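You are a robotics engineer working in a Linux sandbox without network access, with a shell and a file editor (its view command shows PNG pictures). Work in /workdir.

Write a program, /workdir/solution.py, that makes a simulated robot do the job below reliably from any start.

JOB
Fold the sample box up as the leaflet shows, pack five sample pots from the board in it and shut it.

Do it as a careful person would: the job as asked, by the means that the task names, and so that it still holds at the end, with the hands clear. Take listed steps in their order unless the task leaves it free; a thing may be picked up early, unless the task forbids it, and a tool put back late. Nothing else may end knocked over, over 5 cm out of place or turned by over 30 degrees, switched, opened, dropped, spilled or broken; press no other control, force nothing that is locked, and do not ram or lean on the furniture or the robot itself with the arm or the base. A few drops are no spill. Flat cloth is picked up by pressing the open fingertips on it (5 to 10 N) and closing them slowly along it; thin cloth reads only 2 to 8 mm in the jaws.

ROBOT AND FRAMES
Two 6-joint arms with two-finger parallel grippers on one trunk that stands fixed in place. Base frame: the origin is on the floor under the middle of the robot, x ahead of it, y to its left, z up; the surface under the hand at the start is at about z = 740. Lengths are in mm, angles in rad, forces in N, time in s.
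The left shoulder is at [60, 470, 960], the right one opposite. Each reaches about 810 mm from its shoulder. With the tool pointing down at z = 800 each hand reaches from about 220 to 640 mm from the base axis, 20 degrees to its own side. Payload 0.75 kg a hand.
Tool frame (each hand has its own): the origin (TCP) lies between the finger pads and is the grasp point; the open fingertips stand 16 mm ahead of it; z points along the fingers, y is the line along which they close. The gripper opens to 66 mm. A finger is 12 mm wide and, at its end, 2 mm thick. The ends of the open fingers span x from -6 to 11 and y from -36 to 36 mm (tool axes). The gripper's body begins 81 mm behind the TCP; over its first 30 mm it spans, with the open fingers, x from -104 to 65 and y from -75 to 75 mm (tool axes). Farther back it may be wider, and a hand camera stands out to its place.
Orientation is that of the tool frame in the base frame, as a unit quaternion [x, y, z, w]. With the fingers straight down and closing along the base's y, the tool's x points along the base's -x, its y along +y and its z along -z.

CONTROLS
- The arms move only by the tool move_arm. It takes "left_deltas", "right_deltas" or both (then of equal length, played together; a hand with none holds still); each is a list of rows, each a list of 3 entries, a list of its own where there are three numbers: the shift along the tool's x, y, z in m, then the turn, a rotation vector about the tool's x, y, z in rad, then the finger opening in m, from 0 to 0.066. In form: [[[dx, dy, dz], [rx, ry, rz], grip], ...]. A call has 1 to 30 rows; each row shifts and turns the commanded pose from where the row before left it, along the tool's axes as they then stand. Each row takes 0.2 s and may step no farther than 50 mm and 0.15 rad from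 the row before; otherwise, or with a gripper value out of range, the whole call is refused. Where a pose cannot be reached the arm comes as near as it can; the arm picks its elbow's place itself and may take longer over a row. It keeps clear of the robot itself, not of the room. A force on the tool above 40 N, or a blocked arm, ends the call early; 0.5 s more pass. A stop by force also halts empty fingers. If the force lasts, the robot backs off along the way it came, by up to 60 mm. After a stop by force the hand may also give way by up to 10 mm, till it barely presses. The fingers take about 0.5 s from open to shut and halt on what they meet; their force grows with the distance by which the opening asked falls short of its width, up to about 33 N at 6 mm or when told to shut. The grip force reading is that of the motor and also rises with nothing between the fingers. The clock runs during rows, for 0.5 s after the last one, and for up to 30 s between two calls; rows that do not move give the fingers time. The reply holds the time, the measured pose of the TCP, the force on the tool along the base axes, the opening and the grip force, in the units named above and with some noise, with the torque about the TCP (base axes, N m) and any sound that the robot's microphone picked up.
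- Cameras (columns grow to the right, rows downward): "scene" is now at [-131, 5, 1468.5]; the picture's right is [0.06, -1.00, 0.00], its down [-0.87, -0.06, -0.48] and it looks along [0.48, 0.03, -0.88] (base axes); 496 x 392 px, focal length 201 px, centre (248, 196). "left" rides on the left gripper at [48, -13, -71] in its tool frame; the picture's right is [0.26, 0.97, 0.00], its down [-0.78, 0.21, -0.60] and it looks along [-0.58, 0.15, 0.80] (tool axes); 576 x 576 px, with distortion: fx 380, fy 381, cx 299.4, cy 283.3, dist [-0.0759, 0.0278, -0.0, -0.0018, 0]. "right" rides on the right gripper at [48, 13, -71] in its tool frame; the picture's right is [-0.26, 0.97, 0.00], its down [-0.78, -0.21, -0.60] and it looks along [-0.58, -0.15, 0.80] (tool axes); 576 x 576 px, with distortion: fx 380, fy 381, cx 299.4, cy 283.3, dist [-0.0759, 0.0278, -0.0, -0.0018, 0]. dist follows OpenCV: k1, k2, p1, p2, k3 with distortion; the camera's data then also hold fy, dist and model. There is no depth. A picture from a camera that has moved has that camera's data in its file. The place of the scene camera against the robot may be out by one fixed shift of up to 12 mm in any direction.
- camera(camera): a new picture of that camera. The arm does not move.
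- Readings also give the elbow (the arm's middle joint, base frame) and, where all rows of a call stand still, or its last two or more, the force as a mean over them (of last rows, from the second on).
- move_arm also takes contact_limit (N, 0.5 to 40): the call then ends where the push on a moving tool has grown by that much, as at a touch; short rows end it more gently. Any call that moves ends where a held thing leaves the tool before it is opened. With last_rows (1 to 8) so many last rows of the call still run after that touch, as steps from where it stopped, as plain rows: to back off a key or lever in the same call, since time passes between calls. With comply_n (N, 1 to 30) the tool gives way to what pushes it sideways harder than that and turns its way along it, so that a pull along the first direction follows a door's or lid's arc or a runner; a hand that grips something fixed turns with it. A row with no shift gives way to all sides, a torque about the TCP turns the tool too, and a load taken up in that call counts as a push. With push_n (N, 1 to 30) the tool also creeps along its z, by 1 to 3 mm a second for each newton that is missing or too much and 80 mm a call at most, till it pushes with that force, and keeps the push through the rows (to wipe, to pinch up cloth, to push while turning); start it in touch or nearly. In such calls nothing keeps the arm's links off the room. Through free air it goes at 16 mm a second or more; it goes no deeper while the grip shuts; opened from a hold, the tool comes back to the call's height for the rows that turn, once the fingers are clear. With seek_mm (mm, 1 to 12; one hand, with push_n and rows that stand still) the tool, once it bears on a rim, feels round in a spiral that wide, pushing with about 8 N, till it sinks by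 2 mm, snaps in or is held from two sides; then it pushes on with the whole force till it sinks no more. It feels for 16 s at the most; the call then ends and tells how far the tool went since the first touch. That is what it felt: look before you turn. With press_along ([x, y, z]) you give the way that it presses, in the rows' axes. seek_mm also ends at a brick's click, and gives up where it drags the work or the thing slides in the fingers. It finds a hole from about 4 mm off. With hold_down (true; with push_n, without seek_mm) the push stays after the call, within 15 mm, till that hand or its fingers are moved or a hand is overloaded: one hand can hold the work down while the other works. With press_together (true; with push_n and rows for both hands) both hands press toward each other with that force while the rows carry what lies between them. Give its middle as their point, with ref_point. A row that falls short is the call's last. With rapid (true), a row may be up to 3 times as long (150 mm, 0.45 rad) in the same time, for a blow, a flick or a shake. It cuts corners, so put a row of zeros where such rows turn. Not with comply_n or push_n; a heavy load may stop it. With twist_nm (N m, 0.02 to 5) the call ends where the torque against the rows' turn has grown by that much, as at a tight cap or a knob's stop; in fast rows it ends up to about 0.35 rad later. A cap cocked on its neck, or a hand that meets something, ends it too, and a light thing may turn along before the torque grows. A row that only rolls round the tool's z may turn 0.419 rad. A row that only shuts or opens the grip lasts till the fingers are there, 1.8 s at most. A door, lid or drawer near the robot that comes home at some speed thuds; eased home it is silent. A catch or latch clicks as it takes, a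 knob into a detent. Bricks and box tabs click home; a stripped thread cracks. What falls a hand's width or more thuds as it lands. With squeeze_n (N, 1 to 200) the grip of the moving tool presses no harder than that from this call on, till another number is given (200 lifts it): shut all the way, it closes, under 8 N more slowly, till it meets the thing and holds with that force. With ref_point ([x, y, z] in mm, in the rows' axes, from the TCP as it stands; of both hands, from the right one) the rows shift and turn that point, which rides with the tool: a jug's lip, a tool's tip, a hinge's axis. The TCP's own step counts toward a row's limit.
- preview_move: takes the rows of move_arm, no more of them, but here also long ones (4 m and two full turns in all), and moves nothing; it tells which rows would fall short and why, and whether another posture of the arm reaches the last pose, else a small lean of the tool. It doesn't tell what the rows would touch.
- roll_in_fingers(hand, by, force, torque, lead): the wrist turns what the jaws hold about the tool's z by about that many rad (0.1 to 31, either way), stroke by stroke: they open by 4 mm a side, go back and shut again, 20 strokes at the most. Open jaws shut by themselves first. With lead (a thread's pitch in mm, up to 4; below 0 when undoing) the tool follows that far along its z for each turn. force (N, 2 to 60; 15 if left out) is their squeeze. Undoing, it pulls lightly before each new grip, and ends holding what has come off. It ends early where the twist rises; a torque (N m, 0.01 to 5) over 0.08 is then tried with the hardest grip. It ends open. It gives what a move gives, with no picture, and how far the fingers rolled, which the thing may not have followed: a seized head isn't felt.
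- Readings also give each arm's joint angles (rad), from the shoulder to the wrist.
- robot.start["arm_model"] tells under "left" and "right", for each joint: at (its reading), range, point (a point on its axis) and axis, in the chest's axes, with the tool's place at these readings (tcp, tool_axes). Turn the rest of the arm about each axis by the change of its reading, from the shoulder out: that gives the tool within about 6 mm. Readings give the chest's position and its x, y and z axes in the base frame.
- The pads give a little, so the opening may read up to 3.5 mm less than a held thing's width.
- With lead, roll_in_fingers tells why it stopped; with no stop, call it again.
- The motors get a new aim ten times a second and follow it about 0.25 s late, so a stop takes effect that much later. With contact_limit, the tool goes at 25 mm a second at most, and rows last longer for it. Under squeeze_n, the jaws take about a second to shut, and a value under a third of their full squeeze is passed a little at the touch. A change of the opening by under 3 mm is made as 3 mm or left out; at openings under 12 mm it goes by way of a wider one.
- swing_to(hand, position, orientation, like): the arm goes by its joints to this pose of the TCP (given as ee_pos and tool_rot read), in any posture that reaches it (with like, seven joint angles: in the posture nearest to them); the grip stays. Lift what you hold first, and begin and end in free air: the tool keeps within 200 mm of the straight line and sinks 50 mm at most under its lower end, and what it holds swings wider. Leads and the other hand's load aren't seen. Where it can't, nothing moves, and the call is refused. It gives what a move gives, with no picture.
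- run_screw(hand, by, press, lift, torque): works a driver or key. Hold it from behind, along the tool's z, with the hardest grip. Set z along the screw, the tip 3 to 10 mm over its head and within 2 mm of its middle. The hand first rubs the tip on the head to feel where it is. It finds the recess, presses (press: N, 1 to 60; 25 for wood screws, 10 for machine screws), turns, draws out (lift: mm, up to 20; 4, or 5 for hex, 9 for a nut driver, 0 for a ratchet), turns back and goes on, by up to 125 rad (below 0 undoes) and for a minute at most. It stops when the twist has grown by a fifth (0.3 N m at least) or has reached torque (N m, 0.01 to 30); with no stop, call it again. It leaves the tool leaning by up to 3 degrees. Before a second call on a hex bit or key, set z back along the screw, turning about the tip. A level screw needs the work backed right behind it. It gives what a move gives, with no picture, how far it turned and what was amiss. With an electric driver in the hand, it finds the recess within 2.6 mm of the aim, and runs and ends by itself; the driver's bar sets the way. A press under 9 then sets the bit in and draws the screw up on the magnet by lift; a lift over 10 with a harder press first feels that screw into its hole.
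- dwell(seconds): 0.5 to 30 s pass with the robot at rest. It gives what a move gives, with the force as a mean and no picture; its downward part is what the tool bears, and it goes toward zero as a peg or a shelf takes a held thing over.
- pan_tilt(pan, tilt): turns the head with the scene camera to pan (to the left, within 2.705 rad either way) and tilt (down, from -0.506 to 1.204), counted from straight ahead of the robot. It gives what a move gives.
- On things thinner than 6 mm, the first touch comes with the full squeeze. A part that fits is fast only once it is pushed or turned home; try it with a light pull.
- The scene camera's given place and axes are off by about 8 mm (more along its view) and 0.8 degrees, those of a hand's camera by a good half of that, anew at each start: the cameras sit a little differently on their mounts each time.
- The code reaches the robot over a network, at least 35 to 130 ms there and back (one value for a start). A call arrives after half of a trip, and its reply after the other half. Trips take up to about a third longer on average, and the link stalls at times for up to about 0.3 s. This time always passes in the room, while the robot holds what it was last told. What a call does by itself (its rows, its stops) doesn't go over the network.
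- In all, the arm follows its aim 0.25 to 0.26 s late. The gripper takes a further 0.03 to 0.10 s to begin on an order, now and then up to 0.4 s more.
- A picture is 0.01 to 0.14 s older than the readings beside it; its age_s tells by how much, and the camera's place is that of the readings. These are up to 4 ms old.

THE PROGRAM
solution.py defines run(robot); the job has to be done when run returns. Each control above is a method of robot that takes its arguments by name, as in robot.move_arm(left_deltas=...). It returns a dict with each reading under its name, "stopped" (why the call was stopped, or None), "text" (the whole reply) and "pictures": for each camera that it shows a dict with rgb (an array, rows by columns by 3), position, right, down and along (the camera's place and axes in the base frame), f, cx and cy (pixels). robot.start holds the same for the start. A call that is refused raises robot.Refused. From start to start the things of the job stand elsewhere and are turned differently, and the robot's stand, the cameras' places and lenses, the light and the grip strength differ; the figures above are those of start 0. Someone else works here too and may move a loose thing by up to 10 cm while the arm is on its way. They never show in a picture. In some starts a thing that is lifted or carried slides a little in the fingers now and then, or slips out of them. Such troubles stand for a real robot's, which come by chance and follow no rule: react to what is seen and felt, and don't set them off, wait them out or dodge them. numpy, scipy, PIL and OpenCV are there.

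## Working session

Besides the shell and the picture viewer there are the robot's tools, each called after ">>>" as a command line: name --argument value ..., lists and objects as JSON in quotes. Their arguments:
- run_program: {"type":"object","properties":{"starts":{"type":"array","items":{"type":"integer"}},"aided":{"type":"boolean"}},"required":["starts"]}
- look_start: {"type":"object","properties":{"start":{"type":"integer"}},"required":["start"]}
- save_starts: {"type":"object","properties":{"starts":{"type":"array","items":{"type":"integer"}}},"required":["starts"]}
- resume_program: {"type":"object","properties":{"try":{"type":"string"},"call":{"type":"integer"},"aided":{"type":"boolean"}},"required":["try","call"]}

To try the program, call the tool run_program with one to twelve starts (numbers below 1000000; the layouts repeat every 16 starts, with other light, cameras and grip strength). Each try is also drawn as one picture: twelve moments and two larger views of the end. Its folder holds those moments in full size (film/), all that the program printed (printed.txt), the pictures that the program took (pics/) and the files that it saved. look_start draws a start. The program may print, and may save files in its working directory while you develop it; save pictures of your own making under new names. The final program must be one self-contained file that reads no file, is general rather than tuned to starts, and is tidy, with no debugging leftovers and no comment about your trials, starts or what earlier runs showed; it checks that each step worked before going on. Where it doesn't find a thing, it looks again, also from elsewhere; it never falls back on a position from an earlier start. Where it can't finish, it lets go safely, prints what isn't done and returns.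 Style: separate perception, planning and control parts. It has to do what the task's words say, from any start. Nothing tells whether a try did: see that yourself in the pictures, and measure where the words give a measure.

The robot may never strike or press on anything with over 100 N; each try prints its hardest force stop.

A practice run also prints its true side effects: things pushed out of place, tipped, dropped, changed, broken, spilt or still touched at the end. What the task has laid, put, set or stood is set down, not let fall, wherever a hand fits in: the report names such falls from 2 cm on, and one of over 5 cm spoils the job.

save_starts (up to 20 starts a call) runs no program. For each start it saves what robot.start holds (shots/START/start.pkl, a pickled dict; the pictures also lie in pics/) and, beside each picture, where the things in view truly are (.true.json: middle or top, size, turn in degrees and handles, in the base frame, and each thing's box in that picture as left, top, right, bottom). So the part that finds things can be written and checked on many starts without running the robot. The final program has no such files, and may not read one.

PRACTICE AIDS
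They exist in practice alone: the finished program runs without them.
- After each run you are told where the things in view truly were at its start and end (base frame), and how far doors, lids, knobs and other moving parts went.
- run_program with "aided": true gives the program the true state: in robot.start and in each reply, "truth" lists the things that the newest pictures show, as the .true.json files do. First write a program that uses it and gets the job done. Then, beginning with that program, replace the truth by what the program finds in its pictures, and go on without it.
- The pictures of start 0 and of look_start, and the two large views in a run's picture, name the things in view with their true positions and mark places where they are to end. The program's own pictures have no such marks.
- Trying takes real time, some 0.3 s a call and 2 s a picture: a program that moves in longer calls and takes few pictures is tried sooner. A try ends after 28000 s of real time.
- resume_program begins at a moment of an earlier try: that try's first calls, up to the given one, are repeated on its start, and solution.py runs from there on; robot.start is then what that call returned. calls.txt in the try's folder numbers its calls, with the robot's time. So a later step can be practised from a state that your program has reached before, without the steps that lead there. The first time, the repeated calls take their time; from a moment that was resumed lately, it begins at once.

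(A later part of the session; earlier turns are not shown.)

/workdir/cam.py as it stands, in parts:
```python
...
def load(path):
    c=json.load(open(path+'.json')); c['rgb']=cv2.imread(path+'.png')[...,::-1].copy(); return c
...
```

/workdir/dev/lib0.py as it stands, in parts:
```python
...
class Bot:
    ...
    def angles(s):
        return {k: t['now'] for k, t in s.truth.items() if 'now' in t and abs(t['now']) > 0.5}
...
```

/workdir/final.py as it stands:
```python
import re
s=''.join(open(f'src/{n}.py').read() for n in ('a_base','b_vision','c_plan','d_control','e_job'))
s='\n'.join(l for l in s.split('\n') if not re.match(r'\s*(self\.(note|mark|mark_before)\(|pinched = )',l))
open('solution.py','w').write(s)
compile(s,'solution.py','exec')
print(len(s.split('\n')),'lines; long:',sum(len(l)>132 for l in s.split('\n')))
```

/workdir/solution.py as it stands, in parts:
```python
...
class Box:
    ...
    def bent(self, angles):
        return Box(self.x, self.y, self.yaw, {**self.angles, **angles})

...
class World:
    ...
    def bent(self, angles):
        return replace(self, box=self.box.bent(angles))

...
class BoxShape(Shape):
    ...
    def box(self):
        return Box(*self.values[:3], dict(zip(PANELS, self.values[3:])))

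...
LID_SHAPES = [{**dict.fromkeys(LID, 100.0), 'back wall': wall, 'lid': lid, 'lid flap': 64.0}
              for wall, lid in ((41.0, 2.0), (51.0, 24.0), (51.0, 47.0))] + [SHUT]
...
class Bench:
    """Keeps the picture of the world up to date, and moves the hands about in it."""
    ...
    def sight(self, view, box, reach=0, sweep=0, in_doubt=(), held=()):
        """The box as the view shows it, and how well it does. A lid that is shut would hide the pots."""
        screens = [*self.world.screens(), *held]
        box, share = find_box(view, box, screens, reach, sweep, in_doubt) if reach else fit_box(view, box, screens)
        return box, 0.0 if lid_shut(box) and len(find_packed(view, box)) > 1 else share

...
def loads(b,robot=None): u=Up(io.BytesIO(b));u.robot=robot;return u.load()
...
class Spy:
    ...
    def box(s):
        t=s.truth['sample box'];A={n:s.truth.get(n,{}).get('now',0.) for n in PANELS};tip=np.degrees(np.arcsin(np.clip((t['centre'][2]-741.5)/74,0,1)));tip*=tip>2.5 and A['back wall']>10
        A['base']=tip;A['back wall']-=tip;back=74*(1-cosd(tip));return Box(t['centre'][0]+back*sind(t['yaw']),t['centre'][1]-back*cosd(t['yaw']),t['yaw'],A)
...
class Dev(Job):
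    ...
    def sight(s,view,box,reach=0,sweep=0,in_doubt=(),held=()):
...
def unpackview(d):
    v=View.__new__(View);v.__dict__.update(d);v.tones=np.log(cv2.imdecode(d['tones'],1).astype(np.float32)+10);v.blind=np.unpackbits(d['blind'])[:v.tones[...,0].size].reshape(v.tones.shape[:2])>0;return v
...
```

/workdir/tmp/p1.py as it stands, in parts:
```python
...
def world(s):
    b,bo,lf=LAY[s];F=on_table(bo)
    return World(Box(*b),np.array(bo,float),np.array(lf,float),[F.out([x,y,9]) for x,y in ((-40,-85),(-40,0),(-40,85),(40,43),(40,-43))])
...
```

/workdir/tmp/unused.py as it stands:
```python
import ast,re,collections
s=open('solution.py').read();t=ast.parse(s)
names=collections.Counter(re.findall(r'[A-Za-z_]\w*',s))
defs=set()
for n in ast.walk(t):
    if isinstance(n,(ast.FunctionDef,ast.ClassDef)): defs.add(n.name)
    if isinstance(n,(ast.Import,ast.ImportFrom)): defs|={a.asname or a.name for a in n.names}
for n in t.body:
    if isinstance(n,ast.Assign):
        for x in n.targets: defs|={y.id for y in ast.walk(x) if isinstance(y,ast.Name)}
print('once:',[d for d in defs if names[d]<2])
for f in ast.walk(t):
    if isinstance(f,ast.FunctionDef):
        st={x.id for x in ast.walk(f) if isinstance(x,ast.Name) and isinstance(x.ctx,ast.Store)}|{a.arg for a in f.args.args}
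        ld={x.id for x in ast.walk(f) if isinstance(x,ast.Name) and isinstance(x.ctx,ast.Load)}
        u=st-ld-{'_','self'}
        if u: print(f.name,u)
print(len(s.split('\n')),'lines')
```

>>> resume_program --try "142_start215" --call 684 --aided true

```text
start 215: the program ran to its end; ended at 1794 s after 64 calls; force stops 0; side effects: none; picture: runs/145_start215/film.png
truly, at the start (base frame, mm): sample box middle [404.0, 277.0, 741.0], turned -96.0 degrees; sample pot middle [378.0, 3.0, 761.0], turned -148.0 degrees; sample box inside top [405.0, 277.0, 743.0], turned -96.0 degrees; sample pot middle [453.0, -127.0, 761.0], turned -97.0 degrees; sample pot middle [453.0, -37.0, 761.0], turned -114.0 degrees; sample pot middle [528.0, -77.0, 761.0], turned -80.0 degrees; sample pot middle [378.0, -87.0, 761.0], turned -131.0 degrees; board middle [434.0, -72.0, 744.0], turned -118.0 degrees; sample box front wall middle [305.0, 288.0, 741.0], turned to -0.0 degrees (shut 90.0, open 0.0); sample box right side middle [389.0, 151.0, 741.0], turned to 0.0 degrees (shut 90.0, open 0.0); sample box right front ear middle [290.0, 163.0, 741.0], turned to -0.0 degrees (shut 90.0, open 0.0); sample box wall top middle [278.0, 291.0, 741.0], turned to -0.0 degrees (shut 90.0, open 0.0); sample box inner wall middle [250.0, 294.0, 741.0], turned to -0.0 degrees (shut 90.0, open 0.0); sample box back wall middle [502.0, 266.0, 741.0], turned to -0.0 degrees (shut 90.0, open 0.0); sample box right back ear middle [487.0, 141.0, 741.0], turned to 0.0 degrees (shut 90.0, open 0.0); sample box left side middle [418.0, 402.0, 741.0], turned to 0.0 degrees (shut 90.0, open 0.0)
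truly, at the end (base frame, mm): sample box inside top [309.0, 152.0, 743.0], turned 1.0 degrees; work light head middle [302.0, -700.0, 1293.0], turned to 35.0 degrees (shut -45.0, open 45.0)
truly, parts that move: sample box front wall turns from 90 (shut) to 0 (open) degrees: -0 at the start, -0 to 89.5 on the way, 89.4 at the end; sample box right side turns from 90 (shut) to 0 (open) degrees: 0 at the start, 0 to 89.9 on the way, 89.9 at the end; sample box right front ear turns from 90 (shut) to 0 (open) degrees: -0 at the start, -0 to 89.6 on the way, 89.6 at the end; sample box wall top turns from 90 (shut) to 0 (open) degrees: -0 at the start, -0 to 83.4 on the way, 83.4 at the end; sample box inner wall turns from 90 (shut) to 0 (open) degrees: -0 at the start, -0 to 95.8 on the way, 95.7 at the end; sample box back wall turns from 90 (shut) to 0 (open) degrees: -0 at the start, -0 to 89.9 on the way, 87.5 at the end; sample box right back ear turns from 90 (shut) to 0 (open) degrees: 0 at the start, 0 to 89.6 on the way, 89.4 at the end; sample box left side turns from 90 (shut) to 0 (open) degrees: 0 at the start, 0 to 89.5 on the way, 89.5 at the end
FE:90 RBE:85 FW:89 WT:83 IW:96 BW:86 LID:78 RLW:100 LF:81 LS:90 LFE:90 LBE:85 LLW:
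   TROUBLE x | 326,164,0 
   fit 10 l 54 0.38 [ 0.1 29.8 -4.6] IW:-7 BW:-15 LID:-42
   fit 10 l 54 0.21 [ -0.6 -56.6   1.2] WT:+9 LID:-20
   fit 10 l 54 0.62 [-1.8  3.6  0.9] WT:+8 IW:-8
   fit 10 l 54 0.00 [ 2.  26.2 -5.2] WT:+7 BW:+39 LID:+39 RLW:-10 LF:+23 LLW:-10
   fit 14 l 54 0.48 [-0.5  1.5  0.8] IW:-8 LID:-42
   fit 14 l 54 0.55 [-0.7  1.4  0.8] IW:-8 LID:-19
   fit 14 l 54 0.62 [-1.7  9.4  0.6] WT:+10
   fit 14 l 54 0.00 [ 6.2 -0.8  0.8] RS:+6 WT:+8 BW:+40 LID:+47 RLW:-10 LF:+23 LS:+6 LLW:-10
   found 51.0 47.0 100.0 100.0 64.0 | 326,164,0 BW:50 LID:44 LF:67
   station [309.3 158.4   0.6] | 326,164,0 
   fit 22 l 0 0.56 [-2.   8.6  0.5] WT:+6 IW:-6
   fit 22 l 40 0.24 [-42.5  50.5  16.3] WT:+7
   the wall is no 2.1 | 323,165,0 RBE:87
   fit 29 l 54 0.37 [-1.6 37.8  1.5] WT:+6 IW:-6 BW:-11 LID:-42
   fit 29 l 54 0.50 [ -1.1 -40.    1. ] IW:-13 LID:-18 LBE:-6
   fit 29 l 54 0.52 [-1.9 10.2  1.2] WT:+6 IW:-7
   fit 29 l 54 0.00 [-5.8 -6.4  1. ] RS:-6 BW:+46 LID:+41 RLW:-10 LF:+23 LLW:-10
   fit 32 s 130.0 0.42 [ 56.6  58.1 -16.1] WT:+7 LID:-42
   fit 32 s 130.0 0.42 [ 53.   58.4 -17.2] WT:+7 LID:-24
   fit 32 s 130.0 0.83 [-3.   3.8  1.1] WT:+7 LBE:-6
   fit 32 s 130.0 0.00 [ 38.3  40.2 -41.3] WT:+7 BW:+41 LID:+47 RLW:-10 LF:+23 LLW:-10
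   fit 35 l 54 0.52 [-0.3  0.1  0.8] IW:-8 LID:-42
   fit 35 l 54 0.56 [0.7 0.7 0.7] IW:-8 LID:-22
   fit 35 l 54 0.65 [1.  1.  0.7] IW:-8
   fit 35 l 54 0.00 [ 0.5 -1.2  0.8] IW:-7 BW:+38 LID:+43 RLW:-10 LF:+24 LLW:-10
   fit 38 l 54 0.39 [-3.6 -1.5  0.6] WT:+9 BW:-8 LID:-42
   fit 38 l 54 0.33 [-2.  -5.9  0.6] IW:-6 LID:-20 LF:-9
   fit 38 l 54 0.70 [0.  3.8 0.4] WT:+9 IW:-6 LF:-6
   fit 38 l 54 0.52 [ 9.  -1.4  0.5] WT:+7 BW:+41 LID:+41 RLW:-10 LF:+23 LLW:-10
  plan lid left 15 0.0
== before lid call 38 t 1706 308,150,0 LBE:88
   fit 43 r 0 0.70 [-2.7  3.2  0.6] 
   swept | 308,149,1 RBE:90 BW:90 LID:62
   tuck [4.8 7.3 0.4] 0.6 | 309,151,1 BW:86 LID:82 LF:92
   held [-2.8  1.6  3.4] | 309,151,1 LID:90 LF:90
   press [1.3 1.7 3. ] | 309,151,1 LID:92 LF:88
   fit 61 l 54 0.44 [-9.1 -6.2  1.1] WT:+6 IW:-6 BW:-47 LID:-91 LF:-24 LS:+7
   fit 61 l 54 0.55 [-9.4 13.7  0.7] FW:-8 IW:-8 BW:-34 LID:-67 LF:-23 LS:+7
   fit 61 l 54 0.60 [-9.5 13.1  0.7] FW:-7 IW:-8 BW:-35 LID:-45 LF:-24 LS:+7 LBE:-6
   fit 61 l 54 0.92 [-1.9  5.6  1.1] WT:+7 LID:-7 RLW:-10 LBE:-7 LLW:-10
   seen 90.0 87.0 89.9 | 309,150,1 
== lid call 61 t 1783 309,150,1  205s
```

```bash
cd /workdir && cat > tmp/lv2.py <<'E'
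exec(open('solution.py').read().split('MOST_TROUBLES=12')[0])
import builtins
P=builtins.print
ds=sorted(glob.glob('runs/13[5-7]*')+glob.glob('runs/143*'))[int(sys.argv[1])::2]
for d in ds:
    try: L=pickle.load(open(d+'/looks.pkl','rb'))
    except OSError: continue
    e=loads(L[-1]);t=e['truth']
    if t is None or t.angles['lid']<80: continue
    v=unpackview(e['views'][0]);b=Bench.__new__(Bench);b.world=e['world']
    r=[b.sight(v,b.world.box.bent(a),54,24) for a in LID_SHAPES]
    P(d[5:],*[f'{s:.2f}' for _,s in r],f'lead {r[-1][1]-max(s for _,s in r[:-1]):.2f}',flush=True)
E
export OMP_NUM_THREADS=1 OPENBLAS_NUM_THREADS=1; (timeout 250 python tmp/lv2.py 0 > tmp/l0.txt 2>&1 &  timeout 250 python tmp/lv2.py 1 > tmp/l1.txt 2>&1; wait); cat tmp/l0.txt tmp/l1.txt | sort -k7 -n
```

```text
136_start177 0.72 0.67 0.53 0.80 lead 0.07
136_start171 0.51 0.49 0.47 0.69 lead 0.18
137_start201 0.57 0.54 0.62 0.81 lead 0.19
135_start150 0.48 0.42 0.58 0.78 lead 0.20
137_start199 0.69 0.64 0.69 0.91 lead 0.22
137_start194 0.64 0.59 0.58 0.87 lead 0.23
136_start188 0.54 0.49 0.63 0.88 lead 0.25
136_start183 0.46 0.45 0.46 0.73 lead 0.27
135_start173 0.34 0.48 0.37 0.76 lead 0.28
136_start178 0.61 0.59 0.66 0.94 lead 0.28
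137_start196 0.41 0.44 0.47 0.75 lead 0.28
135_start160 0.58 0.59 0.60 0.89 lead 0.29
135_start154 0.44 0.48 0.48 0.78 lead 0.30
135_start158 0.51 0.49 0.43 0.82 lead 0.30
137_start197 0.47 0.50 0.44 0.81 lead 0.30
137_start198 0.62 0.60 0.50 0.91 lead 0.30
143_start215 0.39 0.45 0.42 0.75 lead 0.30
135_start147 0.44 0.43 0.45 0.76 lead 0.31
135_start153 0.50 0.49 0.50 0.81 lead 0.31
136_start148 0.49 0.46 0.45 0.79 lead 0.31
137_start185 0.50 0.50 0.47 0.81 lead 0.31
136_start184 0.39 0.45 0.40 0.79 lead 0.33
135_start156 0.55 0.54 0.55 0.90 lead 0.34
135_start149 0.36 0.43 0.39 0.78 lead 0.35
135_start171 0.44 0.42 0.42 0.79 lead 0.35
136_start189 0.41 0.43 0.39 0.79 lead 0.36
143_start225 0.38 0.39 0.45 0.81 lead 0.36
135_start159 0.43 0.48 0.34 0.85 lead 0.37
136_start192 0.35 0.34 0.36 0.77 lead 0.41
137_start191 0.40 0.36 0.39 0.81 lead 0.41
137_start193 0.40 0.40 0.39 0.83 lead 0.42
137_start200 0.49 0.45 0.42 0.91 lead 0.42
136_start190 0.36 0.36 0.39 0.87 lead 0.48
```

```bash
cd /workdir && cp -r src tmp/src_r146 && python final.py && python tmp/unused.py | head -1 && awk 'length>120' solution.py | wc -l && grep -c "self.note\|self.mark\|truth" solution.py; cp solution.py tmp/solution_r146.py; diff tmp/solution_r142.py solution.py
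```

```text
2925 lines; long: 0
once: ['fold_rock', 'fold_flap', '__matmul__', 'fold_back', 'fold_front', 'fold_lid', 'fold_ear', 'fold_wall']
0
0
969a970,975
> def find_packed(view, box):
>     """Where on the base of the box the view shows pots."""
>     spots = [box.frame.into(foot)[:2] for foot in find_pots(view, box.frame.origin[:2], (100, 100), CARD)]
>     return [spot for spot in spots if (np.abs(spot) < PANELS['base'].outline.max(0)).all()]
> 
> 
1576a1583,1593
> def lid_shut(box):
>     return box.angles['back wall'] + box.angles['lid'] > 150
> 
> 
> def loose_shapes(box):
>     """The shapes among which the box may change by itself: it may tip off its lid, and a bent lid may spring open."""
>     if box.rocked:
>         return POSTURES
>     return LID_SHAPES if all(box.angles[name] > 20 for name in LID) else []
> 
> 
1607,1608c1624,1625
< LID_OPEN = [{'back wall': wall, 'lid': lid, 'lid flap': 62.0}
<             for wall, lid in ((41.0, 2.0), (51.0, 24.0), (51.0, 48.0))]
---
> LID_SHAPES = [{**dict.fromkeys(LID, 100.0), 'back wall': wall, 'lid': lid, 'lid flap': 64.0}
>               for wall, lid in ((41.0, 2.0), (51.0, 24.0), (51.0, 47.0))] + [SHUT]
1976c1993
<         """The shapes of the box to choose from after the step. A lid that is not tucked in springs open."""
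---
>         """The shapes of the box to choose from after the step."""
1978c1995
<             return *LID_OPEN, SHUT
---
>             return LID_SHAPES
2150a2168,2171
>     def height_over(self, hand, stroke):
>         """How far the hand truly is above the stroke's last pose."""
>         return self.locate(hand, stroke)[2] - stroke.tip[-1, 2]
> 
2244c2265
<         error = self.locate(hand, stroke)[2] - stroke.tip[-1, 2]
---
>         error = self.height_over(hand, stroke)
2364a2386
>         """The box as the view shows it, and how well it does. A lid that is shut would hide the pots."""
2366c2388,2389
<         return find_box(view, box, screens, reach, sweep, in_doubt) if reach else fit_box(view, box, screens)
---
>         box, share = find_box(view, box, screens, reach, sweep, in_doubt) if reach else fit_box(view, box, screens)
>         return box, 0.0 if lid_shut(box) and len(find_packed(view, box)) > 1 else share
2377c2400
<         taken, sights, votes, guesses = [], [], 0, POSTURES if self.world.box.rocked else guesses
---
>         taken, sights, votes, guesses = [], [], 0, loose_shapes(self.world.box) or guesses
2396,2400d2418
<     def pots_in_box(self, view):
<         frame = self.world.box.frame
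<         feet = find_pots(view, frame.origin[:2], (100, 100), CARD)
<         return [frame.into(foot)[:2] for foot in feet if self.world.in_box(foot)]
< 
2426c2444
<         packed = self.pots_in_box(self.look()[0])
---
>         packed = find_packed(*self.look())
2445c2463
< SETTING_TIME, LID_BLOCKED, HARD_PUSH, HELD_UP = 6.0, 7.5, 18.0, 8.0
---
> SETTING_TIME, LID_BLOCKED, HARD_PUSH, HELD_UP, LID_HELD_UP = 6.0, 7.5, 18.0, 8.0, 7.0
2645c2663
<         tucked = any(self.tuck(plan, sweeping, tucking, farther) for farther in (0, 5, 8))
---
>         tucked = any(self.tuck(plan, sweeping, tucking, farther) for farther in (0, 5, 8, 11))
2660,2661c2678,2680
<         rig.move(front, (tucking['push'] + tucking['tuck']).shifted(farther * self.world.box.frame.rot[:, 1]))
<         if rig.force(front)[2] < LID_BLOCKED:
---
>         inward = (tucking['push'] + tucking['tuck']).shifted(farther * self.world.box.frame.rot[:, 1])
>         rig.move(front, inward)
>         if rig.force(front)[2] < LID_BLOCKED and rig.height_over(front, inward) < LID_HELD_UP:
2701c2720
<         return arrived and self.rig.locate(hand, pose)[2] < pose.tip[-1, 2] + HELD_UP
---
>         return arrived and self.rig.height_over(hand, pose) < HELD_UP
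2809c2828
<         """Sees that the panels have stayed where the step has taken them. A lid that is shut hides the pots."""
---
>         """Sees that the panels have stayed where the step has taken them."""
2811c2830
<         view, seen = self.look(guesses=({},) if step.kind == 'lid' else step.guesses())
---
>         view, seen = self.look(guesses=step.guesses())
2815,2816c2834,2835
<             seen = seen.bent({'lid': 0.0} if len(self.pots_in_box(view)) > 1
<                              else find_angles([(view, seen)], (), {'lid': 112}))
---
>             shut = lid_shut(self.world.box)
>             seen = seen.bent(find_angles([(view, seen)], (), {'lid': 112})) if shut else self.world.box
```

>>> run_program --starts '[227,228,229,230,231,232,233,234,235,236,237,238]'

```text
start 227: the program ran to its end; ended at 1542 s after 645 calls; force stops 0; side effects: none; picture: runs/146_start227/film.png
truly, at the start (base frame, mm): sample box middle [341.0, 211.0, 741.0], turned -88.0 degrees; sample pot middle [330.0, -129.0, 761.0], turned 37.0 degrees; sample box inside top [342.0, 211.0, 743.0], turned -88.0 degrees; sample pot middle [283.0, -58.0, 761.0], turned 71.0 degrees; sample pot middle [373.0, -50.0, 761.0], turned 54.0 degrees; sample pot middle [377.0, -200.0, 761.0], turned 3.0 degrees; sample pot middle [420.0, -121.0, 761.0], turned 20.0 degrees; sample box right side middle [344.0, 85.0, 741.0], turned to 0.0 degrees (shut 90.0, open 0.0); board middle [363.0, -107.0, 744.0], turned 33.0 degrees; sample box right front ear middle [244.0, 82.0, 741.0], turned to -0.0 degrees (shut 90.0, open 0.0); sample box right back ear middle [442.0, 88.0, 741.0], turned to 0.0 degrees (shut 90.0, open 0.0); sample box front wall middle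 [242.0, 208.0, 741.0], turned to -0.0 degrees (shut 90.0, open 0.0); sample box back wall middle [439.0, 214.0, 741.0], turned to -0.0 degrees (shut 90.0, open 0.0); sample box right lid wing middle [539.0, 101.0, 741.0], turned to 0.0 degrees (shut 90.0, open 0.0); sample box lid middle [533.0, 217.0, 741.0], turned to 0.0 degrees (shut 90.0, open 0.0); sample box left side middle [337.0, 337.0, 741.0], turned to 0.0 degrees (shut 90.0, open 0.0)
truly, at the end (base frame, mm): sample box middle [314.0, 134.0, 741.0], turned -3.0 degrees
truly, parts that move: sample box right side turns from 90 (shut) to 0 (open) degrees: 0 at the start, 0 to 143.2 on the way, 89.3 at the end; sample box right front ear turns from 90 (shut) to 0 (open) degrees: -0 at the start, -14.8 to 137.7 on the way, 89.6 at the end; sample box right back ear turns from 90 (shut) to 0 (open) degrees: 0 at the start, -15.1 to 141.6 on the way, 89.4 at the end; sample box front wall turns from 90 (shut) to 0 (open) degrees: -0 at the start, -0.1 to 90.5 on the way, 89.4 at the end; sample box back wall turns from 90 (shut) to 0 (open) degrees: -0 at the start, -0.8 to 90.6 on the way, 87.4 at the end; sample box right lid wing turns from 90 (shut) to 0 (open) degrees: 0 at the start, 0 to 170.8 on the way, 101 at the end; sample box lid turns from 90 (shut) to 0 (open) degrees: 0 at the start, -0.5 to 92.1 on the way, 91.6 at the end; sample box left side turns from 90 (shut) to 0 (open) degrees: 0 at the start, 0 to 148.4 on the way, 89.3 at the end

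start 228: the program ran to its end; ended at 1678 s after 717 calls; force stops 0; side effects: none; picture: runs/146_start228/film.png
truly, at the start (base frame, mm): sample box middle [350.0, 170.0, 741.0], turned -4.0 degrees; sample pot middle [398.0, -191.0, 761.0], turned 113.0 degrees; sample box inside top [350.0, 171.0, 743.0], turned -4.0 degrees; sample pot middle [347.0, -258.0, 761.0], turned 147.0 degrees; sample pot middle [295.0, -326.0, 761.0], turned -179.0 degrees; sample pot middle [257.0, -244.0, 761.0], turned 164.0 degrees; sample pot middle [309.0, -176.0, 761.0], turned 130.0 degrees; sample box inner wall middle [339.0, 16.0, 741.0], turned to -0.0 degrees (shut 90.0, open 0.0); sample box wall top middle [341.0, 43.0, 741.0], turned to -0.0 degrees (shut 90.0, open 0.0); sample box front wall middle [343.0, 71.0, 741.0], turned to -0.0 degrees (shut 90.0, open 0.0); board middle [315.0, -234.0, 744.0], turned 143.0 degrees; sample box right front ear middle [468.0, 61.0, 741.0], turned to -0.0 degrees (shut 90.0, open 0.0); sample box left front ear middle [217.0, 80.0, 741.0], turned to -0.0 degrees (shut 90.0, open 0.0); sample box right side middle [476.0, 160.0, 741.0], turned to 0.0 degrees (shut 90.0, open 0.0); sample box left side middle [224.0, 179.0, 741.0], turned to 0.0 degrees (shut 90.0, open 0.0); sample box back wall middle [358.0, 268.0, 741.0], turned to -0.0 degrees (shut 90.0, open 0.0)
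truly, at the end (base frame, mm): board middle [315.0, -234.0, 744.0], turned 143.0 degrees
truly, parts that move: sample box inner wall turns from 90 (shut) to 0 (open) degrees: -0 at the start, -1.9 to 109.5 on the way, 96.8 at the end; sample box wall top turns from 90 (shut) to 0 (open) degrees: -0 at the start, -0 to 104.1 on the way, 82.3 at the end; sample box front wall turns from 90 (shut) to 0 (open) degrees: -0 at the start, -0.2 to 90.8 on the way, 89.5 at the end; sample box right front ear turns from 90 (shut) to 0 (open) degrees: -0 at the start, -15.9 to 148.2 on the way, 89.6 at the end; sample box left front ear turns from 90 (shut) to 0 (open) degrees: -0 at the start, -17 to 135.9 on the way, 89.6 at the end; sample box right side turns from 90 (shut) to 0 (open) degrees: 0 at the start, 0 to 143.4 on the way, 89.2 at the end; sample box left side turns from 90 (shut) to 0 (open) degrees: 0 at the start, 0 to 143.9 on the way, 89.2 at the end; sample box back wall turns from 90 (shut) to 0 (open) degrees: -0 at the start, -0.9 to 90.5 on the way, 88.2 at the end

start 229: the program ran to its end; ended at 1727 s after 703 calls; force stops 0; side effects: none; picture: runs/146_start229/film.png
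truly, at the start (base frame, mm): sample box middle [301.0, 221.0, 741.0], turned 27.0 degrees; sample pot middle [240.0, -67.0, 761.0], turned 65.0 degrees; sample box inside top [300.0, 222.0, 743.0], turned 27.0 degrees; sample pot middle [318.0, -219.0, 761.0], turned -3.0 degrees; sample pot middle [370.0, -144.0, 761.0], turned 14.0 degrees; sample pot middle [331.0, -69.0, 761.0], turned 48.0 degrees; sample pot middle [279.0, -143.0, 761.0], turned 31.0 degrees; board middle [315.0, -125.0, 744.0], turned 27.0 degrees; sample box front wall middle [345.0, 133.0, 741.0], turned to -0.0 degrees (shut 90.0, open 0.0); sample box wall top middle [358.0, 108.0, 741.0], turned to -0.0 degrees (shut 90.0, open 0.0); sample box right front ear middle [458.0, 189.0, 741.0], turned to -0.0 degrees (shut 90.0, open 0.0); sample box right side middle [413.0, 278.0, 741.0], turned to 0.0 degrees (shut 90.0, open 0.0); sample box inner wall middle [370.0, 84.0, 741.0], turned to -0.0 degrees (shut 90.0, open 0.0); sample box back wall middle [256.0, 309.0, 741.0], turned to -0.0 degrees (shut 90.0, open 0.0); sample box right back ear middle [368.0, 366.0, 741.0], turned to 0.0 degrees (shut 90.0, open 0.0); sample box left front ear middle [234.0, 75.0, 741.0], turned to -0.0 degrees (shut 90.0, open 0.0)
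truly, at the end (base frame, mm): sample box middle [389.0, 124.0, 741.0], turned -2.0 degrees
truly, parts that move: sample box front wall turns from 90 (shut) to 0 (open) degrees: -0 at the start, -0.1 to 90.8 on the way, 89.4 at the end; sample box wall top turns from 90 (shut) to 0 (open) degrees: -0 at the start, -0 to 101.6 on the way, 83.6 at the end; sample box right front ear turns from 90 (shut) to 0 (open) degrees: -0 at the start, -18.4 to 138.3 on the way, 89.6 at the end; sample box right side turns from 90 (shut) to 0 (open) degrees: 0 at the start, 0 to 144.5 on the way, 89.3 at the end; sample box inner wall turns from 90 (shut) to 0 (open) degrees: -0 at the start, -1.2 to 102.1 on the way, 95.5 at the end; sample box back wall turns from 90 (shut) to 0 (open) degrees: -0 at the start, -0.9 to 90.6 on the way, 87.4 at the end; sample box right back ear turns from 90 (shut) to 0 (open) degrees: 0 at the start, -18.7 to 147.5 on the way, 89.4 at the end; sample box left front ear turns from 90 (shut) to 0 (open) degrees: -0 at the start, -11.9 to 151.4 on the way, 89.6 at the end

start 230: the program ran to its end; ended at 1501 s after 637 calls; force stops 1, the hardest at 40 N; side effects: none; picture: runs/146_start230/film.png
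truly, at the start (base frame, mm): sample box middle [370.0, 232.0, 741.0], turned -65.0 degrees; sample pot middle [491.0, -49.0, 761.0], turned -165.0 degrees; sample box inside top [371.0, 233.0, 743.0], turned -65.0 degrees; sample pot middle [404.0, -22.0, 761.0], turned 178.0 degrees; sample pot middle [506.0, -132.0, 761.0], turned -131.0 degrees; sample pot middle [420.0, -105.0, 761.0], turned -148.0 degrees; sample pot middle [475.0, 35.0, 761.0], turned 161.0 degrees; sample box right front ear middle [333.0, 76.0, 741.0], turned to -0.0 degrees (shut 90.0, open 0.0); sample box front wall middle [280.0, 190.0, 741.0], turned to -0.0 degrees (shut 90.0, open 0.0); sample box wall top middle [255.0, 178.0, 741.0], turned to -0.0 degrees (shut 90.0, open 0.0); sample box inner wall middle [230.0, 167.0, 741.0], turned to -0.0 degrees (shut 90.0, open 0.0); sample box right side middle [424.0, 118.0, 741.0], turned to 0.0 degrees (shut 90.0, open 0.0); sample box right back ear middle [512.0, 161.0, 741.0], turned to 0.0 degrees (shut 90.0, open 0.0); sample box left front ear middle [225.0, 304.0, 741.0], turned to -0.0 degrees (shut 90.0, open 0.0); sample box back wall middle [459.0, 275.0, 741.0], turned to -0.0 degrees (shut 90.0, open 0.0); board middle [451.0, -56.0, 744.0], turned -169.0 degrees
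truly, at the end (base frame, mm): sample box middle [335.0, 144.0, 741.0], turned 5.0 degrees
truly, parts that move: sample box right front ear turns from 90 (shut) to 0 (open) degrees: -0 at the start, -17.4 to 133.8 on the way, 89.6 at the end; sample box front wall turns from 90 (shut) to 0 (open) degrees: -0 at the start, -0.3 to 90.8 on the way, 89.4 at the end; sample box wall top turns from 90 (shut) to 0 (open) degrees: -0 at the start, -0 to 101.7 on the way, 84 at the end; sample box inner wall turns from 90 (shut) to 0 (open) degrees: -0 at the start, -0.2 to 109 on the way, 95.1 at the end; sample box right side turns from 90 (shut) to 0 (open) degrees: 0 at the start, 0 to 144 on the way, 89.6 at the end; sample box right back ear turns from 90 (shut) to 0 (open) degrees: 0 at the start, -17.7 to 146.5 on the way, 89.4 at the end; sample box left front ear turns from 90 (shut) to 0 (open) degrees: -0 at the start, -23.9 to 136.2 on the way, 89.6 at the end; sample box back wall turns from 90 (shut) to 0 (open) degrees: -0 at the start, -0.9 to 90.5 on the way, 87.5 at the end

start 231: the program ran to its end; ended at 1555 s after 659 calls; force stops 1, the hardest at 40 N; side effects: none; picture: runs/146_start231/film.png
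truly, at the start (base frame, mm): sample box middle [404.0, 277.0, 741.0], turned -96.0 degrees; sample pot middle [378.0, 3.0, 761.0], turned -148.0 degrees; sample box inside top [405.0, 277.0, 743.0], turned -96.0 degrees; sample pot middle [453.0, -127.0, 761.0], turned -97.0 degrees; sample pot middle [453.0, -37.0, 761.0], turned -114.0 degrees; sample pot middle [528.0, -77.0, 761.0], turned -80.0 degrees; sample pot middle [378.0, -87.0, 761.0], turned -131.0 degrees; sample box right side middle [389.0, 151.0, 741.0], turned to 0.0 degrees (shut 90.0, open 0.0); sample box front wall middle [305.0, 288.0, 741.0], turned to -0.0 degrees (shut 90.0, open 0.0); sample box right front ear middle [290.0, 163.0, 741.0], turned to -0.0 degrees (shut 90.0, open 0.0); sample box wall top middle [278.0, 291.0, 741.0], turned to -0.0 degrees (shut 90.0, open 0.0); sample box inner wall middle [250.0, 294.0, 741.0], turned to -0.0 degrees (shut 90.0, open 0.0); board middle [434.0, -72.0, 744.0], turned -118.0 degrees; sample box back wall middle [502.0, 266.0, 741.0], turned to -0.0 degrees (shut 90.0, open 0.0); sample box right back ear middle [487.0, 141.0, 741.0], turned to 0.0 degrees (shut 90.0, open 0.0); sample box left side middle [418.0, 402.0, 741.0], turned to 0.0 degrees (shut 90.0, open 0.0)
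truly, at the end (base frame, mm): sample box middle [326.0, 148.0, 741.0], turned 0.0 degrees
truly, parts that move: sample box right side turns from 90 (shut) to 0 (open) degrees: 0 at the start, 0 to 142.4 on the way, 89.7 at the end; sample box front wall turns from 90 (shut) to 0 (open) degrees: -0 at the start, -0.1 to 90.8 on the way, 89.4 at the end; sample box right front ear turns from 90 (shut) to 0 (open) degrees: -0 at the start, -13.2 to 139.1 on the way, 89.6 at the end; sample box wall top turns from 90 (shut) to 0 (open) degrees: -0 at the start, -0 to 100.1 on the way, 83.3 at the end; sample box inner wall turns from 90 (shut) to 0 (open) degrees: -0 at the start, -2.5 to 109.5 on the way, 95.8 at the end; sample box back wall turns from 90 (shut) to 0 (open) degrees: -0 at the start, -0.8 to 90.5 on the way, 87.5 at the end; sample box right back ear turns from 90 (shut) to 0 (open) degrees: 0 at the start, -13.4 to 144.9 on the way, 89.4 at the end; sample box left side turns from 90 (shut) to 0 (open) degrees: 0 at the start, 0 to 144.3 on the way, 89.7 at the end

start 232: the program ran to its end; ended at 1627 s after 694 calls; force stops 0; side effects: none; picture: runs/146_start232/film.png
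truly, at the start (base frame, mm): sample box middle [294.0, 197.0, 741.0], turned -63.0 degrees; sample pot middle [339.0, -145.0, 761.0], turned -89.0 degrees; sample box inside top [296.0, 197.0, 743.0], turned -63.0 degrees; sample pot middle [490.0, -148.0, 761.0], turned -38.0 degrees; sample pot middle [417.0, -192.0, 761.0], turned -72.0 degrees; sample pot middle [412.0, -101.0, 761.0], turned -55.0 degrees; sample pot middle [485.0, -57.0, 761.0], turned -21.0 degrees; sample box back wall middle [383.0, 241.0, 741.0], turned to -0.0 degrees (shut 90.0, open 0.0); sample box right back ear middle [439.0, 128.0, 741.0], turned to 0.0 degrees (shut 90.0, open 0.0); sample box right side middle [351.0, 84.0, 741.0], turned to 0.0 degrees (shut 90.0, open 0.0); sample box lid middle [466.0, 283.0, 741.0], turned to -0.0 degrees (shut 90.0, open 0.0); sample box right lid wing middle [521.0, 181.0, 741.0], turned to 0.0 degrees (shut 90.0, open 0.0); sample box front wall middle [206.0, 153.0, 741.0], turned to -0.0 degrees (shut 90.0, open 0.0); sample box left back ear middle [326.0, 353.0, 741.0], turned to 0.0 degrees (shut 90.0, open 0.0); sample box right front ear middle [261.0, 39.0, 741.0], turned to -0.0 degrees (shut 90.0, open 0.0); sample box left side middle [238.0, 310.0, 741.0], turned to 0.0 degrees (shut 90.0, open 0.0)
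truly, at the end (base frame, mm): sample box middle [388.0, 111.0, 741.0], turned -1.0 degrees
truly, parts that move: sample box back wall turns from 90 (shut) to 0 (open) degrees: -0 at the start, -0.1 to 90.6 on the way, 88.3 at the end; sample box right back ear turns from 90 (shut) to 0 (open) degrees: 0 at the start, -19.9 to 149.7 on the way, 89.5 at the end; sample box right side turns from 90 (shut) to 0 (open) degrees: 0 at the start, 0 to 144.9 on the way, 89.4 at the end; sample box lid turns from 90 (shut) to 0 (open) degrees: -0 at the start, -1.3 to 92.4 on the way, 92.4 at the end; sample box right lid wing turns from 90 (shut) to 0 (open) degrees: 0 at the start, 0 to 171.5 on the way, 101.2 at the end; sample box front wall turns from 90 (shut) to 0 (open) degrees: -0 at the start, -0.1 to 90.8 on the way, 89.4 at the end; sample box left back ear turns from 90 (shut) to 0 (open) degrees: 0 at the start, -17.3 to 145.4 on the way, 89.5 at the end; sample box right front ear turns from 90 (shut) to 0 (open) degrees: -0 at the start, -19.5 to 137.6 on the way, 89.6 at the end

start 233: the program ran to its end; ended at 1603 s after 681 calls; force stops 0; side effects: none; picture: runs/146_start233/film.png
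truly, at the start (base frame, mm): sample box middle [344.0, 172.0, 741.0], turned -68.0 degrees; sample pot middle [455.0, -207.0, 761.0], turned -122.0 degrees; sample box inside top [346.0, 172.0, 743.0], turned -68.0 degrees; sample pot middle [426.0, -127.0, 761.0], turned -156.0 degrees; sample pot middle [397.0, -47.0, 761.0], turned 170.0 degrees; sample pot middle [336.0, -115.0, 761.0], turned -173.0 degrees; sample pot middle [365.0, -194.0, 761.0], turned -139.0 degrees; sample box front wall middle [253.0, 135.0, 741.0], turned to -0.0 degrees (shut 90.0, open 0.0); sample box right side middle [391.0, 55.0, 741.0], turned to 0.0 degrees (shut 90.0, open 0.0); sample box wall top middle [227.0, 125.0, 741.0], turned to -0.0 degrees (shut 90.0, open 0.0); sample box right front ear middle [298.0, 18.0, 741.0], turned to -0.0 degrees (shut 90.0, open 0.0); sample box inner wall middle [201.0, 115.0, 741.0], turned to -0.0 degrees (shut 90.0, open 0.0); sample box back wall middle [436.0, 208.0, 741.0], turned to -0.0 degrees (shut 90.0, open 0.0); sample box right back ear middle [482.0, 91.0, 741.0], turned to 0.0 degrees (shut 90.0, open 0.0); sample box left side middle [298.0, 289.0, 741.0], turned to 0.0 degrees (shut 90.0, open 0.0); sample box left front ear middle [205.0, 252.0, 741.0], turned to -0.0 degrees (shut 90.0, open 0.0)
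truly, at the end (base frame, mm): sample box middle [341.0, 142.0, 741.0], turned -1.0 degrees
truly, parts that move: sample box front wall turns from 90 (shut) to 0 (open) degrees: -0 at the start, -0.1 to 90.5 on the way, 89.4 at the end; sample box right side turns from 90 (shut) to 0 (open) degrees: 0 at the start, 0 to 146.4 on the way, 89.4 at the end; sample box wall top turns from 90 (shut) to 0 (open) degrees: -0 at the start, -0 to 98.1 on the way, 83.9 at the end; sample box right front ear turns from 90 (shut) to 0 (open) degrees: -0 at the start, -23.4 to 134.7 on the way, 89.6 at the end; sample box inner wall turns from 90 (shut) to 0 (open) degrees: -0 at the start, -0.1 to 109.2 on the way, 95.2 at the end; sample box back wall turns from 90 (shut) to 0 (open) degrees: -0 at the start, -0.9 to 90.6 on the way, 87.3 at the end; sample box right back ear turns from 90 (shut) to 0 (open) degrees: 0 at the start, -23.7 to 152.2 on the way, 89.4 at the end; sample box left side turns from 90 (shut) to 0 (open) degrees: 0 at the start, 0 to 147.3 on the way, 89.7 at the end

start 234: the program ran to its end; ended at 1870 s after 779 calls; force stops 0; side effects: none; picture: runs/146_start234/film.png
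truly, at the start (base frame, mm): sample box middle [326.0, 103.0, 741.0], turned -29.0 degrees; sample pot middle [381.0, -243.0, 761.0], turned -70.0 degrees; sample box inside top [327.0, 104.0, 743.0], turned -29.0 degrees; sample pot middle [444.0, -106.0, 761.0], turned -19.0 degrees; sample pot middle [373.0, -153.0, 761.0], turned -53.0 degrees; sample pot middle [302.0, -199.0, 761.0], turned -87.0 degrees; sample pot middle [452.0, -196.0, 761.0], turned -36.0 degrees; sample box front wall middle [277.0, 16.0, 741.0], turned to -0.0 degrees (shut 90.0, open 0.0); sample box right side middle [436.0, 41.0, 741.0], turned to 0.0 degrees (shut 90.0, open 0.0); sample box wall top middle [264.0, -8.0, 741.0], turned to -0.0 degrees (shut 90.0, open 0.0); sample box back wall middle [374.0, 189.0, 741.0], turned to -0.0 degrees (shut 90.0, open 0.0); sample box right front ear middle [387.0, -46.0, 741.0], turned to -0.0 degrees (shut 90.0, open 0.0); sample box inner wall middle [250.0, -32.0, 741.0], turned to -0.0 degrees (shut 90.0, open 0.0); sample box right back ear middle [484.0, 127.0, 741.0], turned to 0.0 degrees (shut 90.0, open 0.0); sample box left side middle [216.0, 164.0, 741.0], turned to 0.0 degrees (shut 90.0, open 0.0); sample box left back ear middle [264.0, 250.0, 741.0], turned to 0.0 degrees (shut 90.0, open 0.0)
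truly, at the end (base frame, mm): sample box middle [421.0, 95.0, 741.0], turned 1.0 degrees; board middle [395.0, -186.0, 744.0], turned -57.0 degrees
truly, parts that move: sample box front wall turns from 90 (shut) to 0 (open) degrees: -0 at the start, -0.2 to 91.2 on the way, 89.4 at the end; sample box right side turns from 90 (shut) to 0 (open) degrees: 0 at the start, 0 to 142.5 on the way, 89.3 at the end; sample box wall top turns from 90 (shut) to 0 (open) degrees: -0 at the start, -0 to 98.2 on the way, 83.9 at the end; sample box back wall turns from 90 (shut) to 0 (open) degrees: -0 at the start, -0.8 to 90.6 on the way, 87.4 at the end; sample box right front ear turns from 90 (shut) to 0 (open) degrees: -0 at the start, -13.5 to 155.3 on the way, 89.6 at the end; sample box inner wall turns from 90 (shut) to 0 (open) degrees: -0 at the start, -0.3 to 109.5 on the way, 95.2 at the end; sample box right back ear turns from 90 (shut) to 0 (open) degrees: 0 at the start, -13.7 to 147.1 on the way, 89.4 at the end; sample box left side turns from 90 (shut) to 0 (open) degrees: 0 at the start, 0 to 142.8 on the way, 89.2 at the end

start 235: the program ran to its end; ended at 1621 s after 688 calls; force stops 0; side effects: none; picture: runs/146_start235/film.png
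truly, at the start (base frame, mm): sample box middle [327.0, 128.0, 741.0], turned -80.0 degrees; sample pot middle [309.0, -106.0, 761.0], turned 85.0 degrees; sample box inside top [329.0, 129.0, 743.0], turned -80.0 degrees; sample pot middle [311.0, -197.0, 761.0], turned 68.0 degrees; sample pot middle [235.0, -159.0, 761.0], turned 102.0 degrees; sample pot middle [387.0, -235.0, 761.0], turned 34.0 degrees; sample pot middle [385.0, -144.0, 761.0], turned 51.0 degrees; sample box right side middle [349.0, 4.0, 741.0], turned to 0.0 degrees (shut 90.0, open 0.0); sample box right back ear middle [446.0, 22.0, 741.0], turned to 0.0 degrees (shut 90.0, open 0.0); sample box right front ear middle [251.0, -13.0, 741.0], turned to -0.0 degrees (shut 90.0, open 0.0); sample box back wall middle [424.0, 146.0, 741.0], turned to -0.0 degrees (shut 90.0, open 0.0); sample box front wall middle [230.0, 111.0, 741.0], turned to -0.0 degrees (shut 90.0, open 0.0); board middle [329.0, -161.0, 744.0], turned 64.0 degrees; sample box right lid wing middle [540.0, 49.0, 741.0], turned to 0.0 degrees (shut 90.0, open 0.0); sample box lid middle [516.0, 162.0, 741.0], turned to 0.0 degrees (shut 90.0, open 0.0); sample box left side middle [305.0, 253.0, 741.0], turned to 0.0 degrees (shut 90.0, open 0.0)
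truly, at the end (base frame, mm): box leaflet middle [562.0, 531.0, 873.0], turned -85.0 degrees; board middle [329.0, -164.0, 744.0], turned 63.0 degrees
truly, parts that move: sample box right side turns from 90 (shut) to 0 (open) degrees: 0 at the start, 0 to 143.5 on the way, 90.5 at the end; sample box right back ear turns from 90 (shut) to 0 (open) degrees: 0 at the start, -16.4 to 154 on the way, 89.5 at the end; sample box right front ear turns from 90 (shut) to 0 (open) degrees: -0 at the start, -16.1 to 138.6 on the way, 89.6 at the end; sample box back wall turns from 90 (shut) to 0 (open) degrees: -0 at the start, -0.8 to 90.6 on the way, 87.3 at the end; sample box front wall turns from 90 (shut) to 0 (open) degrees: -0 at the start, -0.2 to 90.6 on the way, 89.5 at the end; sample box right lid wing turns from 90 (shut) to 0 (open) degrees: 0 at the start, 0 to 172 on the way, 101.3 at the end; sample box lid turns from 90 (shut) to 0 (open) degrees: 0 at the start, -1 to 91.4 on the way, 90.8 at the end; sample box left side turns from 90 (shut) to 0 (open) degrees: 0 at the start, 0 to 147.2 on the way, 90.6 at the end

start 236: the program ran to its end; ended at 1583 s after 663 calls; force stops 0; side effects: none; picture: runs/146_start236/film.png
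truly, at the start (base frame, mm): sample box middle [336.0, 203.0, 741.0], turned -102.0 degrees; sample pot middle [415.0, -126.0, 761.0], turned 168.0 degrees; sample box inside top [337.0, 203.0, 743.0], turned -102.0 degrees; sample pot middle [552.0, -64.0, 761.0], turned 117.0 degrees; sample pot middle [462.0, -55.0, 761.0], turned 134.0 degrees; sample pot middle [458.0, -205.0, 761.0], turned -175.0 degrees; sample pot middle [505.0, -135.0, 761.0], turned 151.0 degrees; sample box back wall middle [432.0, 184.0, 741.0], turned to -0.0 degrees (shut 90.0, open 0.0); sample box left back ear middle [457.0, 307.0, 741.0], turned to 0.0 degrees (shut 90.0, open 0.0); sample box lid middle [524.0, 165.0, 741.0], turned to -0.0 degrees (shut 90.0, open 0.0); sample box left side middle [361.0, 327.0, 741.0], turned to 0.0 degrees (shut 90.0, open 0.0); sample box right back ear middle [407.0, 60.0, 741.0], turned to 0.0 degrees (shut 90.0, open 0.0); sample box right side middle [310.0, 80.0, 741.0], turned to 0.0 degrees (shut 90.0, open 0.0); sample box left lid wing middle [550.0, 278.0, 741.0], turned to 0.0 degrees (shut 90.0, open 0.0); sample box front wall middle [239.0, 223.0, 741.0], turned to -0.0 degrees (shut 90.0, open 0.0); sample box right lid wing middle [504.0, 51.0, 741.0], turned to 0.0 degrees (shut 90.0, open 0.0)
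truly, at the end (base frame, mm): 
truly, parts that move: sample box back wall turns from 90 (shut) to 0 (open) degrees: -0 at the start, -0.8 to 90.6 on the way, 87.5 at the end; sample box left back ear turns from 90 (shut) to 0 (open) degrees: 0 at the start, -21.1 to 143.2 on the way, 85.7 at the end; sample box lid turns from 90 (shut) to 0 (open) degrees: -0 at the start, -0.8 to 93.1 on the way, 93.1 at the end; sample box left side turns from 90 (shut) to 0 (open) degrees: 0 at the start, 0 to 145.4 on the way, 89.9 at the end; sample box right back ear turns from 90 (shut) to 0 (open) degrees: 0 at the start, -24.9 to 151.9 on the way, 89.4 at the end; sample box right side turns from 90 (shut) to 0 (open) degrees: 0 at the start, 0 to 146.8 on the way, 89.9 at the end; sample box left lid wing turns from 90 (shut) to 0 (open) degrees: 0 at the start, 0 to 171.1 on the way, 100.7 at the end; sample box front wall turns from 90 (shut) to 0 (open) degrees: -0 at the start, -0.1 to 90.6 on the way, 89.5 at the end

start 237: the program ran to its end; ended at 1657 s after 697 calls; force stops 0; side effects: none; picture: runs/146_start237/film.png
truly, at the start (base frame, mm): sample box middle [304.0, 292.0, 741.0], turned -96.0 degrees; sample pot middle [363.0, -121.0, 761.0], turned 157.0 degrees; sample box inside top [306.0, 292.0, 743.0], turned -96.0 degrees; sample pot middle [325.0, -196.0, 761.0], turned -169.0 degrees; sample pot middle [402.0, -45.0, 761.0], turned 123.0 degrees; sample pot middle [311.0, -46.0, 761.0], turned 140.0 degrees; sample pot middle [273.0, -122.0, 761.0], turned 174.0 degrees; sample box back wall middle [402.0, 282.0, 741.0], turned to -0.0 degrees (shut 90.0, open 0.0); sample box right back ear middle [388.0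, 157.0, 741.0], turned to 0.0 degrees (shut 90.0, open 0.0); sample box lid middle [495.0, 272.0, 741.0], turned to -0.0 degrees (shut 90.0, open 0.0); sample box right side middle [291.0, 167.0, 741.0], turned to 0.0 degrees (shut 90.0, open 0.0); sample box right lid wing middle [486.0, 157.0, 741.0], turned to 0.0 degrees (shut 90.0, open 0.0); sample box left back ear middle [415.0, 407.0, 741.0], turned to 0.0 degrees (shut 90.0, open 0.0); board middle [328.0, -103.0, 744.0], turned 153.0 degrees; sample box left side middle [317.0, 418.0, 741.0], turned to 0.0 degrees (shut 90.0, open 0.0); sample box left lid wing middle [510.0, 387.0, 741.0], turned to 0.0 degrees (shut 90.0, open 0.0)
truly, at the end (base frame, mm): sample box middle [326.0, 141.0, 741.0], turned -1.0 degrees; box leaflet middle [554.0, 626.0, 873.0], turned -99.0 degrees
truly, parts that move: sample box back wall turns from 90 (shut) to 0 (open) degrees: -0 at the start, -0.2 to 90.5 on the way, 87.5 at the end; sample box right back ear turns from 90 (shut) to 0 (open) degrees: 0 at the start, -18.7 to 143.2 on the way, 89.4 at the end; sample box lid turns from 90 (shut) to 0 (open) degrees: -0 at the start, -1.6 to 92.7 on the way, 92.6 at the end; sample box right side turns from 90 (shut) to 0 (open) degrees: 0 at the start, 0 to 144.5 on the way, 89.3 at the end; sample box right lid wing turns from 90 (shut) to 0 (open) degrees: 0 at the start, 0 to 170.9 on the way, 100.7 at the end; sample box left back ear turns from 90 (shut) to 0 (open) degrees: 0 at the start, -24.4 to 148.4 on the way, 89.4 at the end; sample box left side turns from 90 (shut) to 0 (open) degrees: 0 at the start, 0 to 146.6 on the way, 89.5 at the end; sample box left lid wing turns from 90 (shut) to 0 (open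) degrees: 0 at the start, 0 to 169.3 on the way, 100.1 at the end

start 238: the program ran to its end; ended at 1541 s after 663 calls; force stops 0; side effects: none; picture: runs/146_start238/film.png
truly, at the start (base frame, mm): sample box middle [338.0, 290.0, 741.0], turned -123.0 degrees; sample pot middle [368.0, -85.0, 761.0], turned -78.0 degrees; sample box inside top [340.0, 289.0, 743.0], turned -123.0 degrees; sample pot middle [421.0, -158.0, 761.0], turned -61.0 degrees; sample pot middle [452.0, -73.0, 761.0], turned -44.0 degrees; sample pot middle [284.0, -97.0, 761.0], turned -112.0 degrees; sample pot middle [337.0, -170.0, 761.0], turned -95.0 degrees; sample box back wall middle [421.0, 235.0, 741.0], turned to -0.0 degrees (shut 90.0, open 0.0); sample box right back ear middle [351.0, 130.0, 741.0], turned to 0.0 degrees (shut 90.0, open 0.0); sample box right side middle [269.0, 184.0, 741.0], turned to 0.0 degrees (shut 90.0, open 0.0); sample box lid middle [499.0, 184.0, 741.0], turned to 0.0 degrees (shut 90.0, open 0.0); sample box right lid wing middle [437.0, 86.0, 741.0], turned to 0.0 degrees (shut 90.0, open 0.0); sample box front wall middle [256.0, 344.0, 741.0], turned to -0.0 degrees (shut 90.0, open 0.0); sample box left back ear middle [490.0, 341.0, 741.0], turned to 0.0 degrees (shut 90.0, open 0.0); sample box left side middle [408.0, 395.0, 741.0], turned to 0.0 degrees (shut 90.0, open 0.0); sample box wall top middle [232.0, 359.0, 741.0], turned to -0.0 degrees (shut 90.0, open 0.0)
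truly, at the end (base frame, mm): sample box inside top [406.0, 102.0, 743.0], turned 4.0 degrees
truly, parts that move: sample box back wall turns from 90 (shut) to 0 (open) degrees: -0 at the start, -0.1 to 90.6 on the way, 89.6 at the end; sample box right back ear turns from 90 (shut) to 0 (open) degrees: 0 at the start, -13.6 to 147.2 on the way, 89.6 at the end; sample box right side turns from 90 (shut) to 0 (open) degrees: 0 at the start, 0 to 142.5 on the way, 89.2 at the end; sample box lid turns from 90 (shut) to 0 (open) degrees: 0 at the start, -0.8 to 91.2 on the way, 91.2 at the end; sample box right lid wing turns from 90 (shut) to 0 (open) degrees: 0 at the start, 0 to 169.3 on the way, 99.4 at the end; sample box front wall turns from 90 (shut) to 0 (open) degrees: -0 at the start, -0.1 to 90.6 on the way, 89.5 at the end; sample box left back ear turns from 90 (shut) to 0 (open) degrees: 0 at the start, -23.6 to 150.7 on the way, 88 at the end; sample box left side turns from 90 (shut) to 0 (open) degrees: 0 at the start, 0 to 146.3 on the way, 89.5 at the end
```

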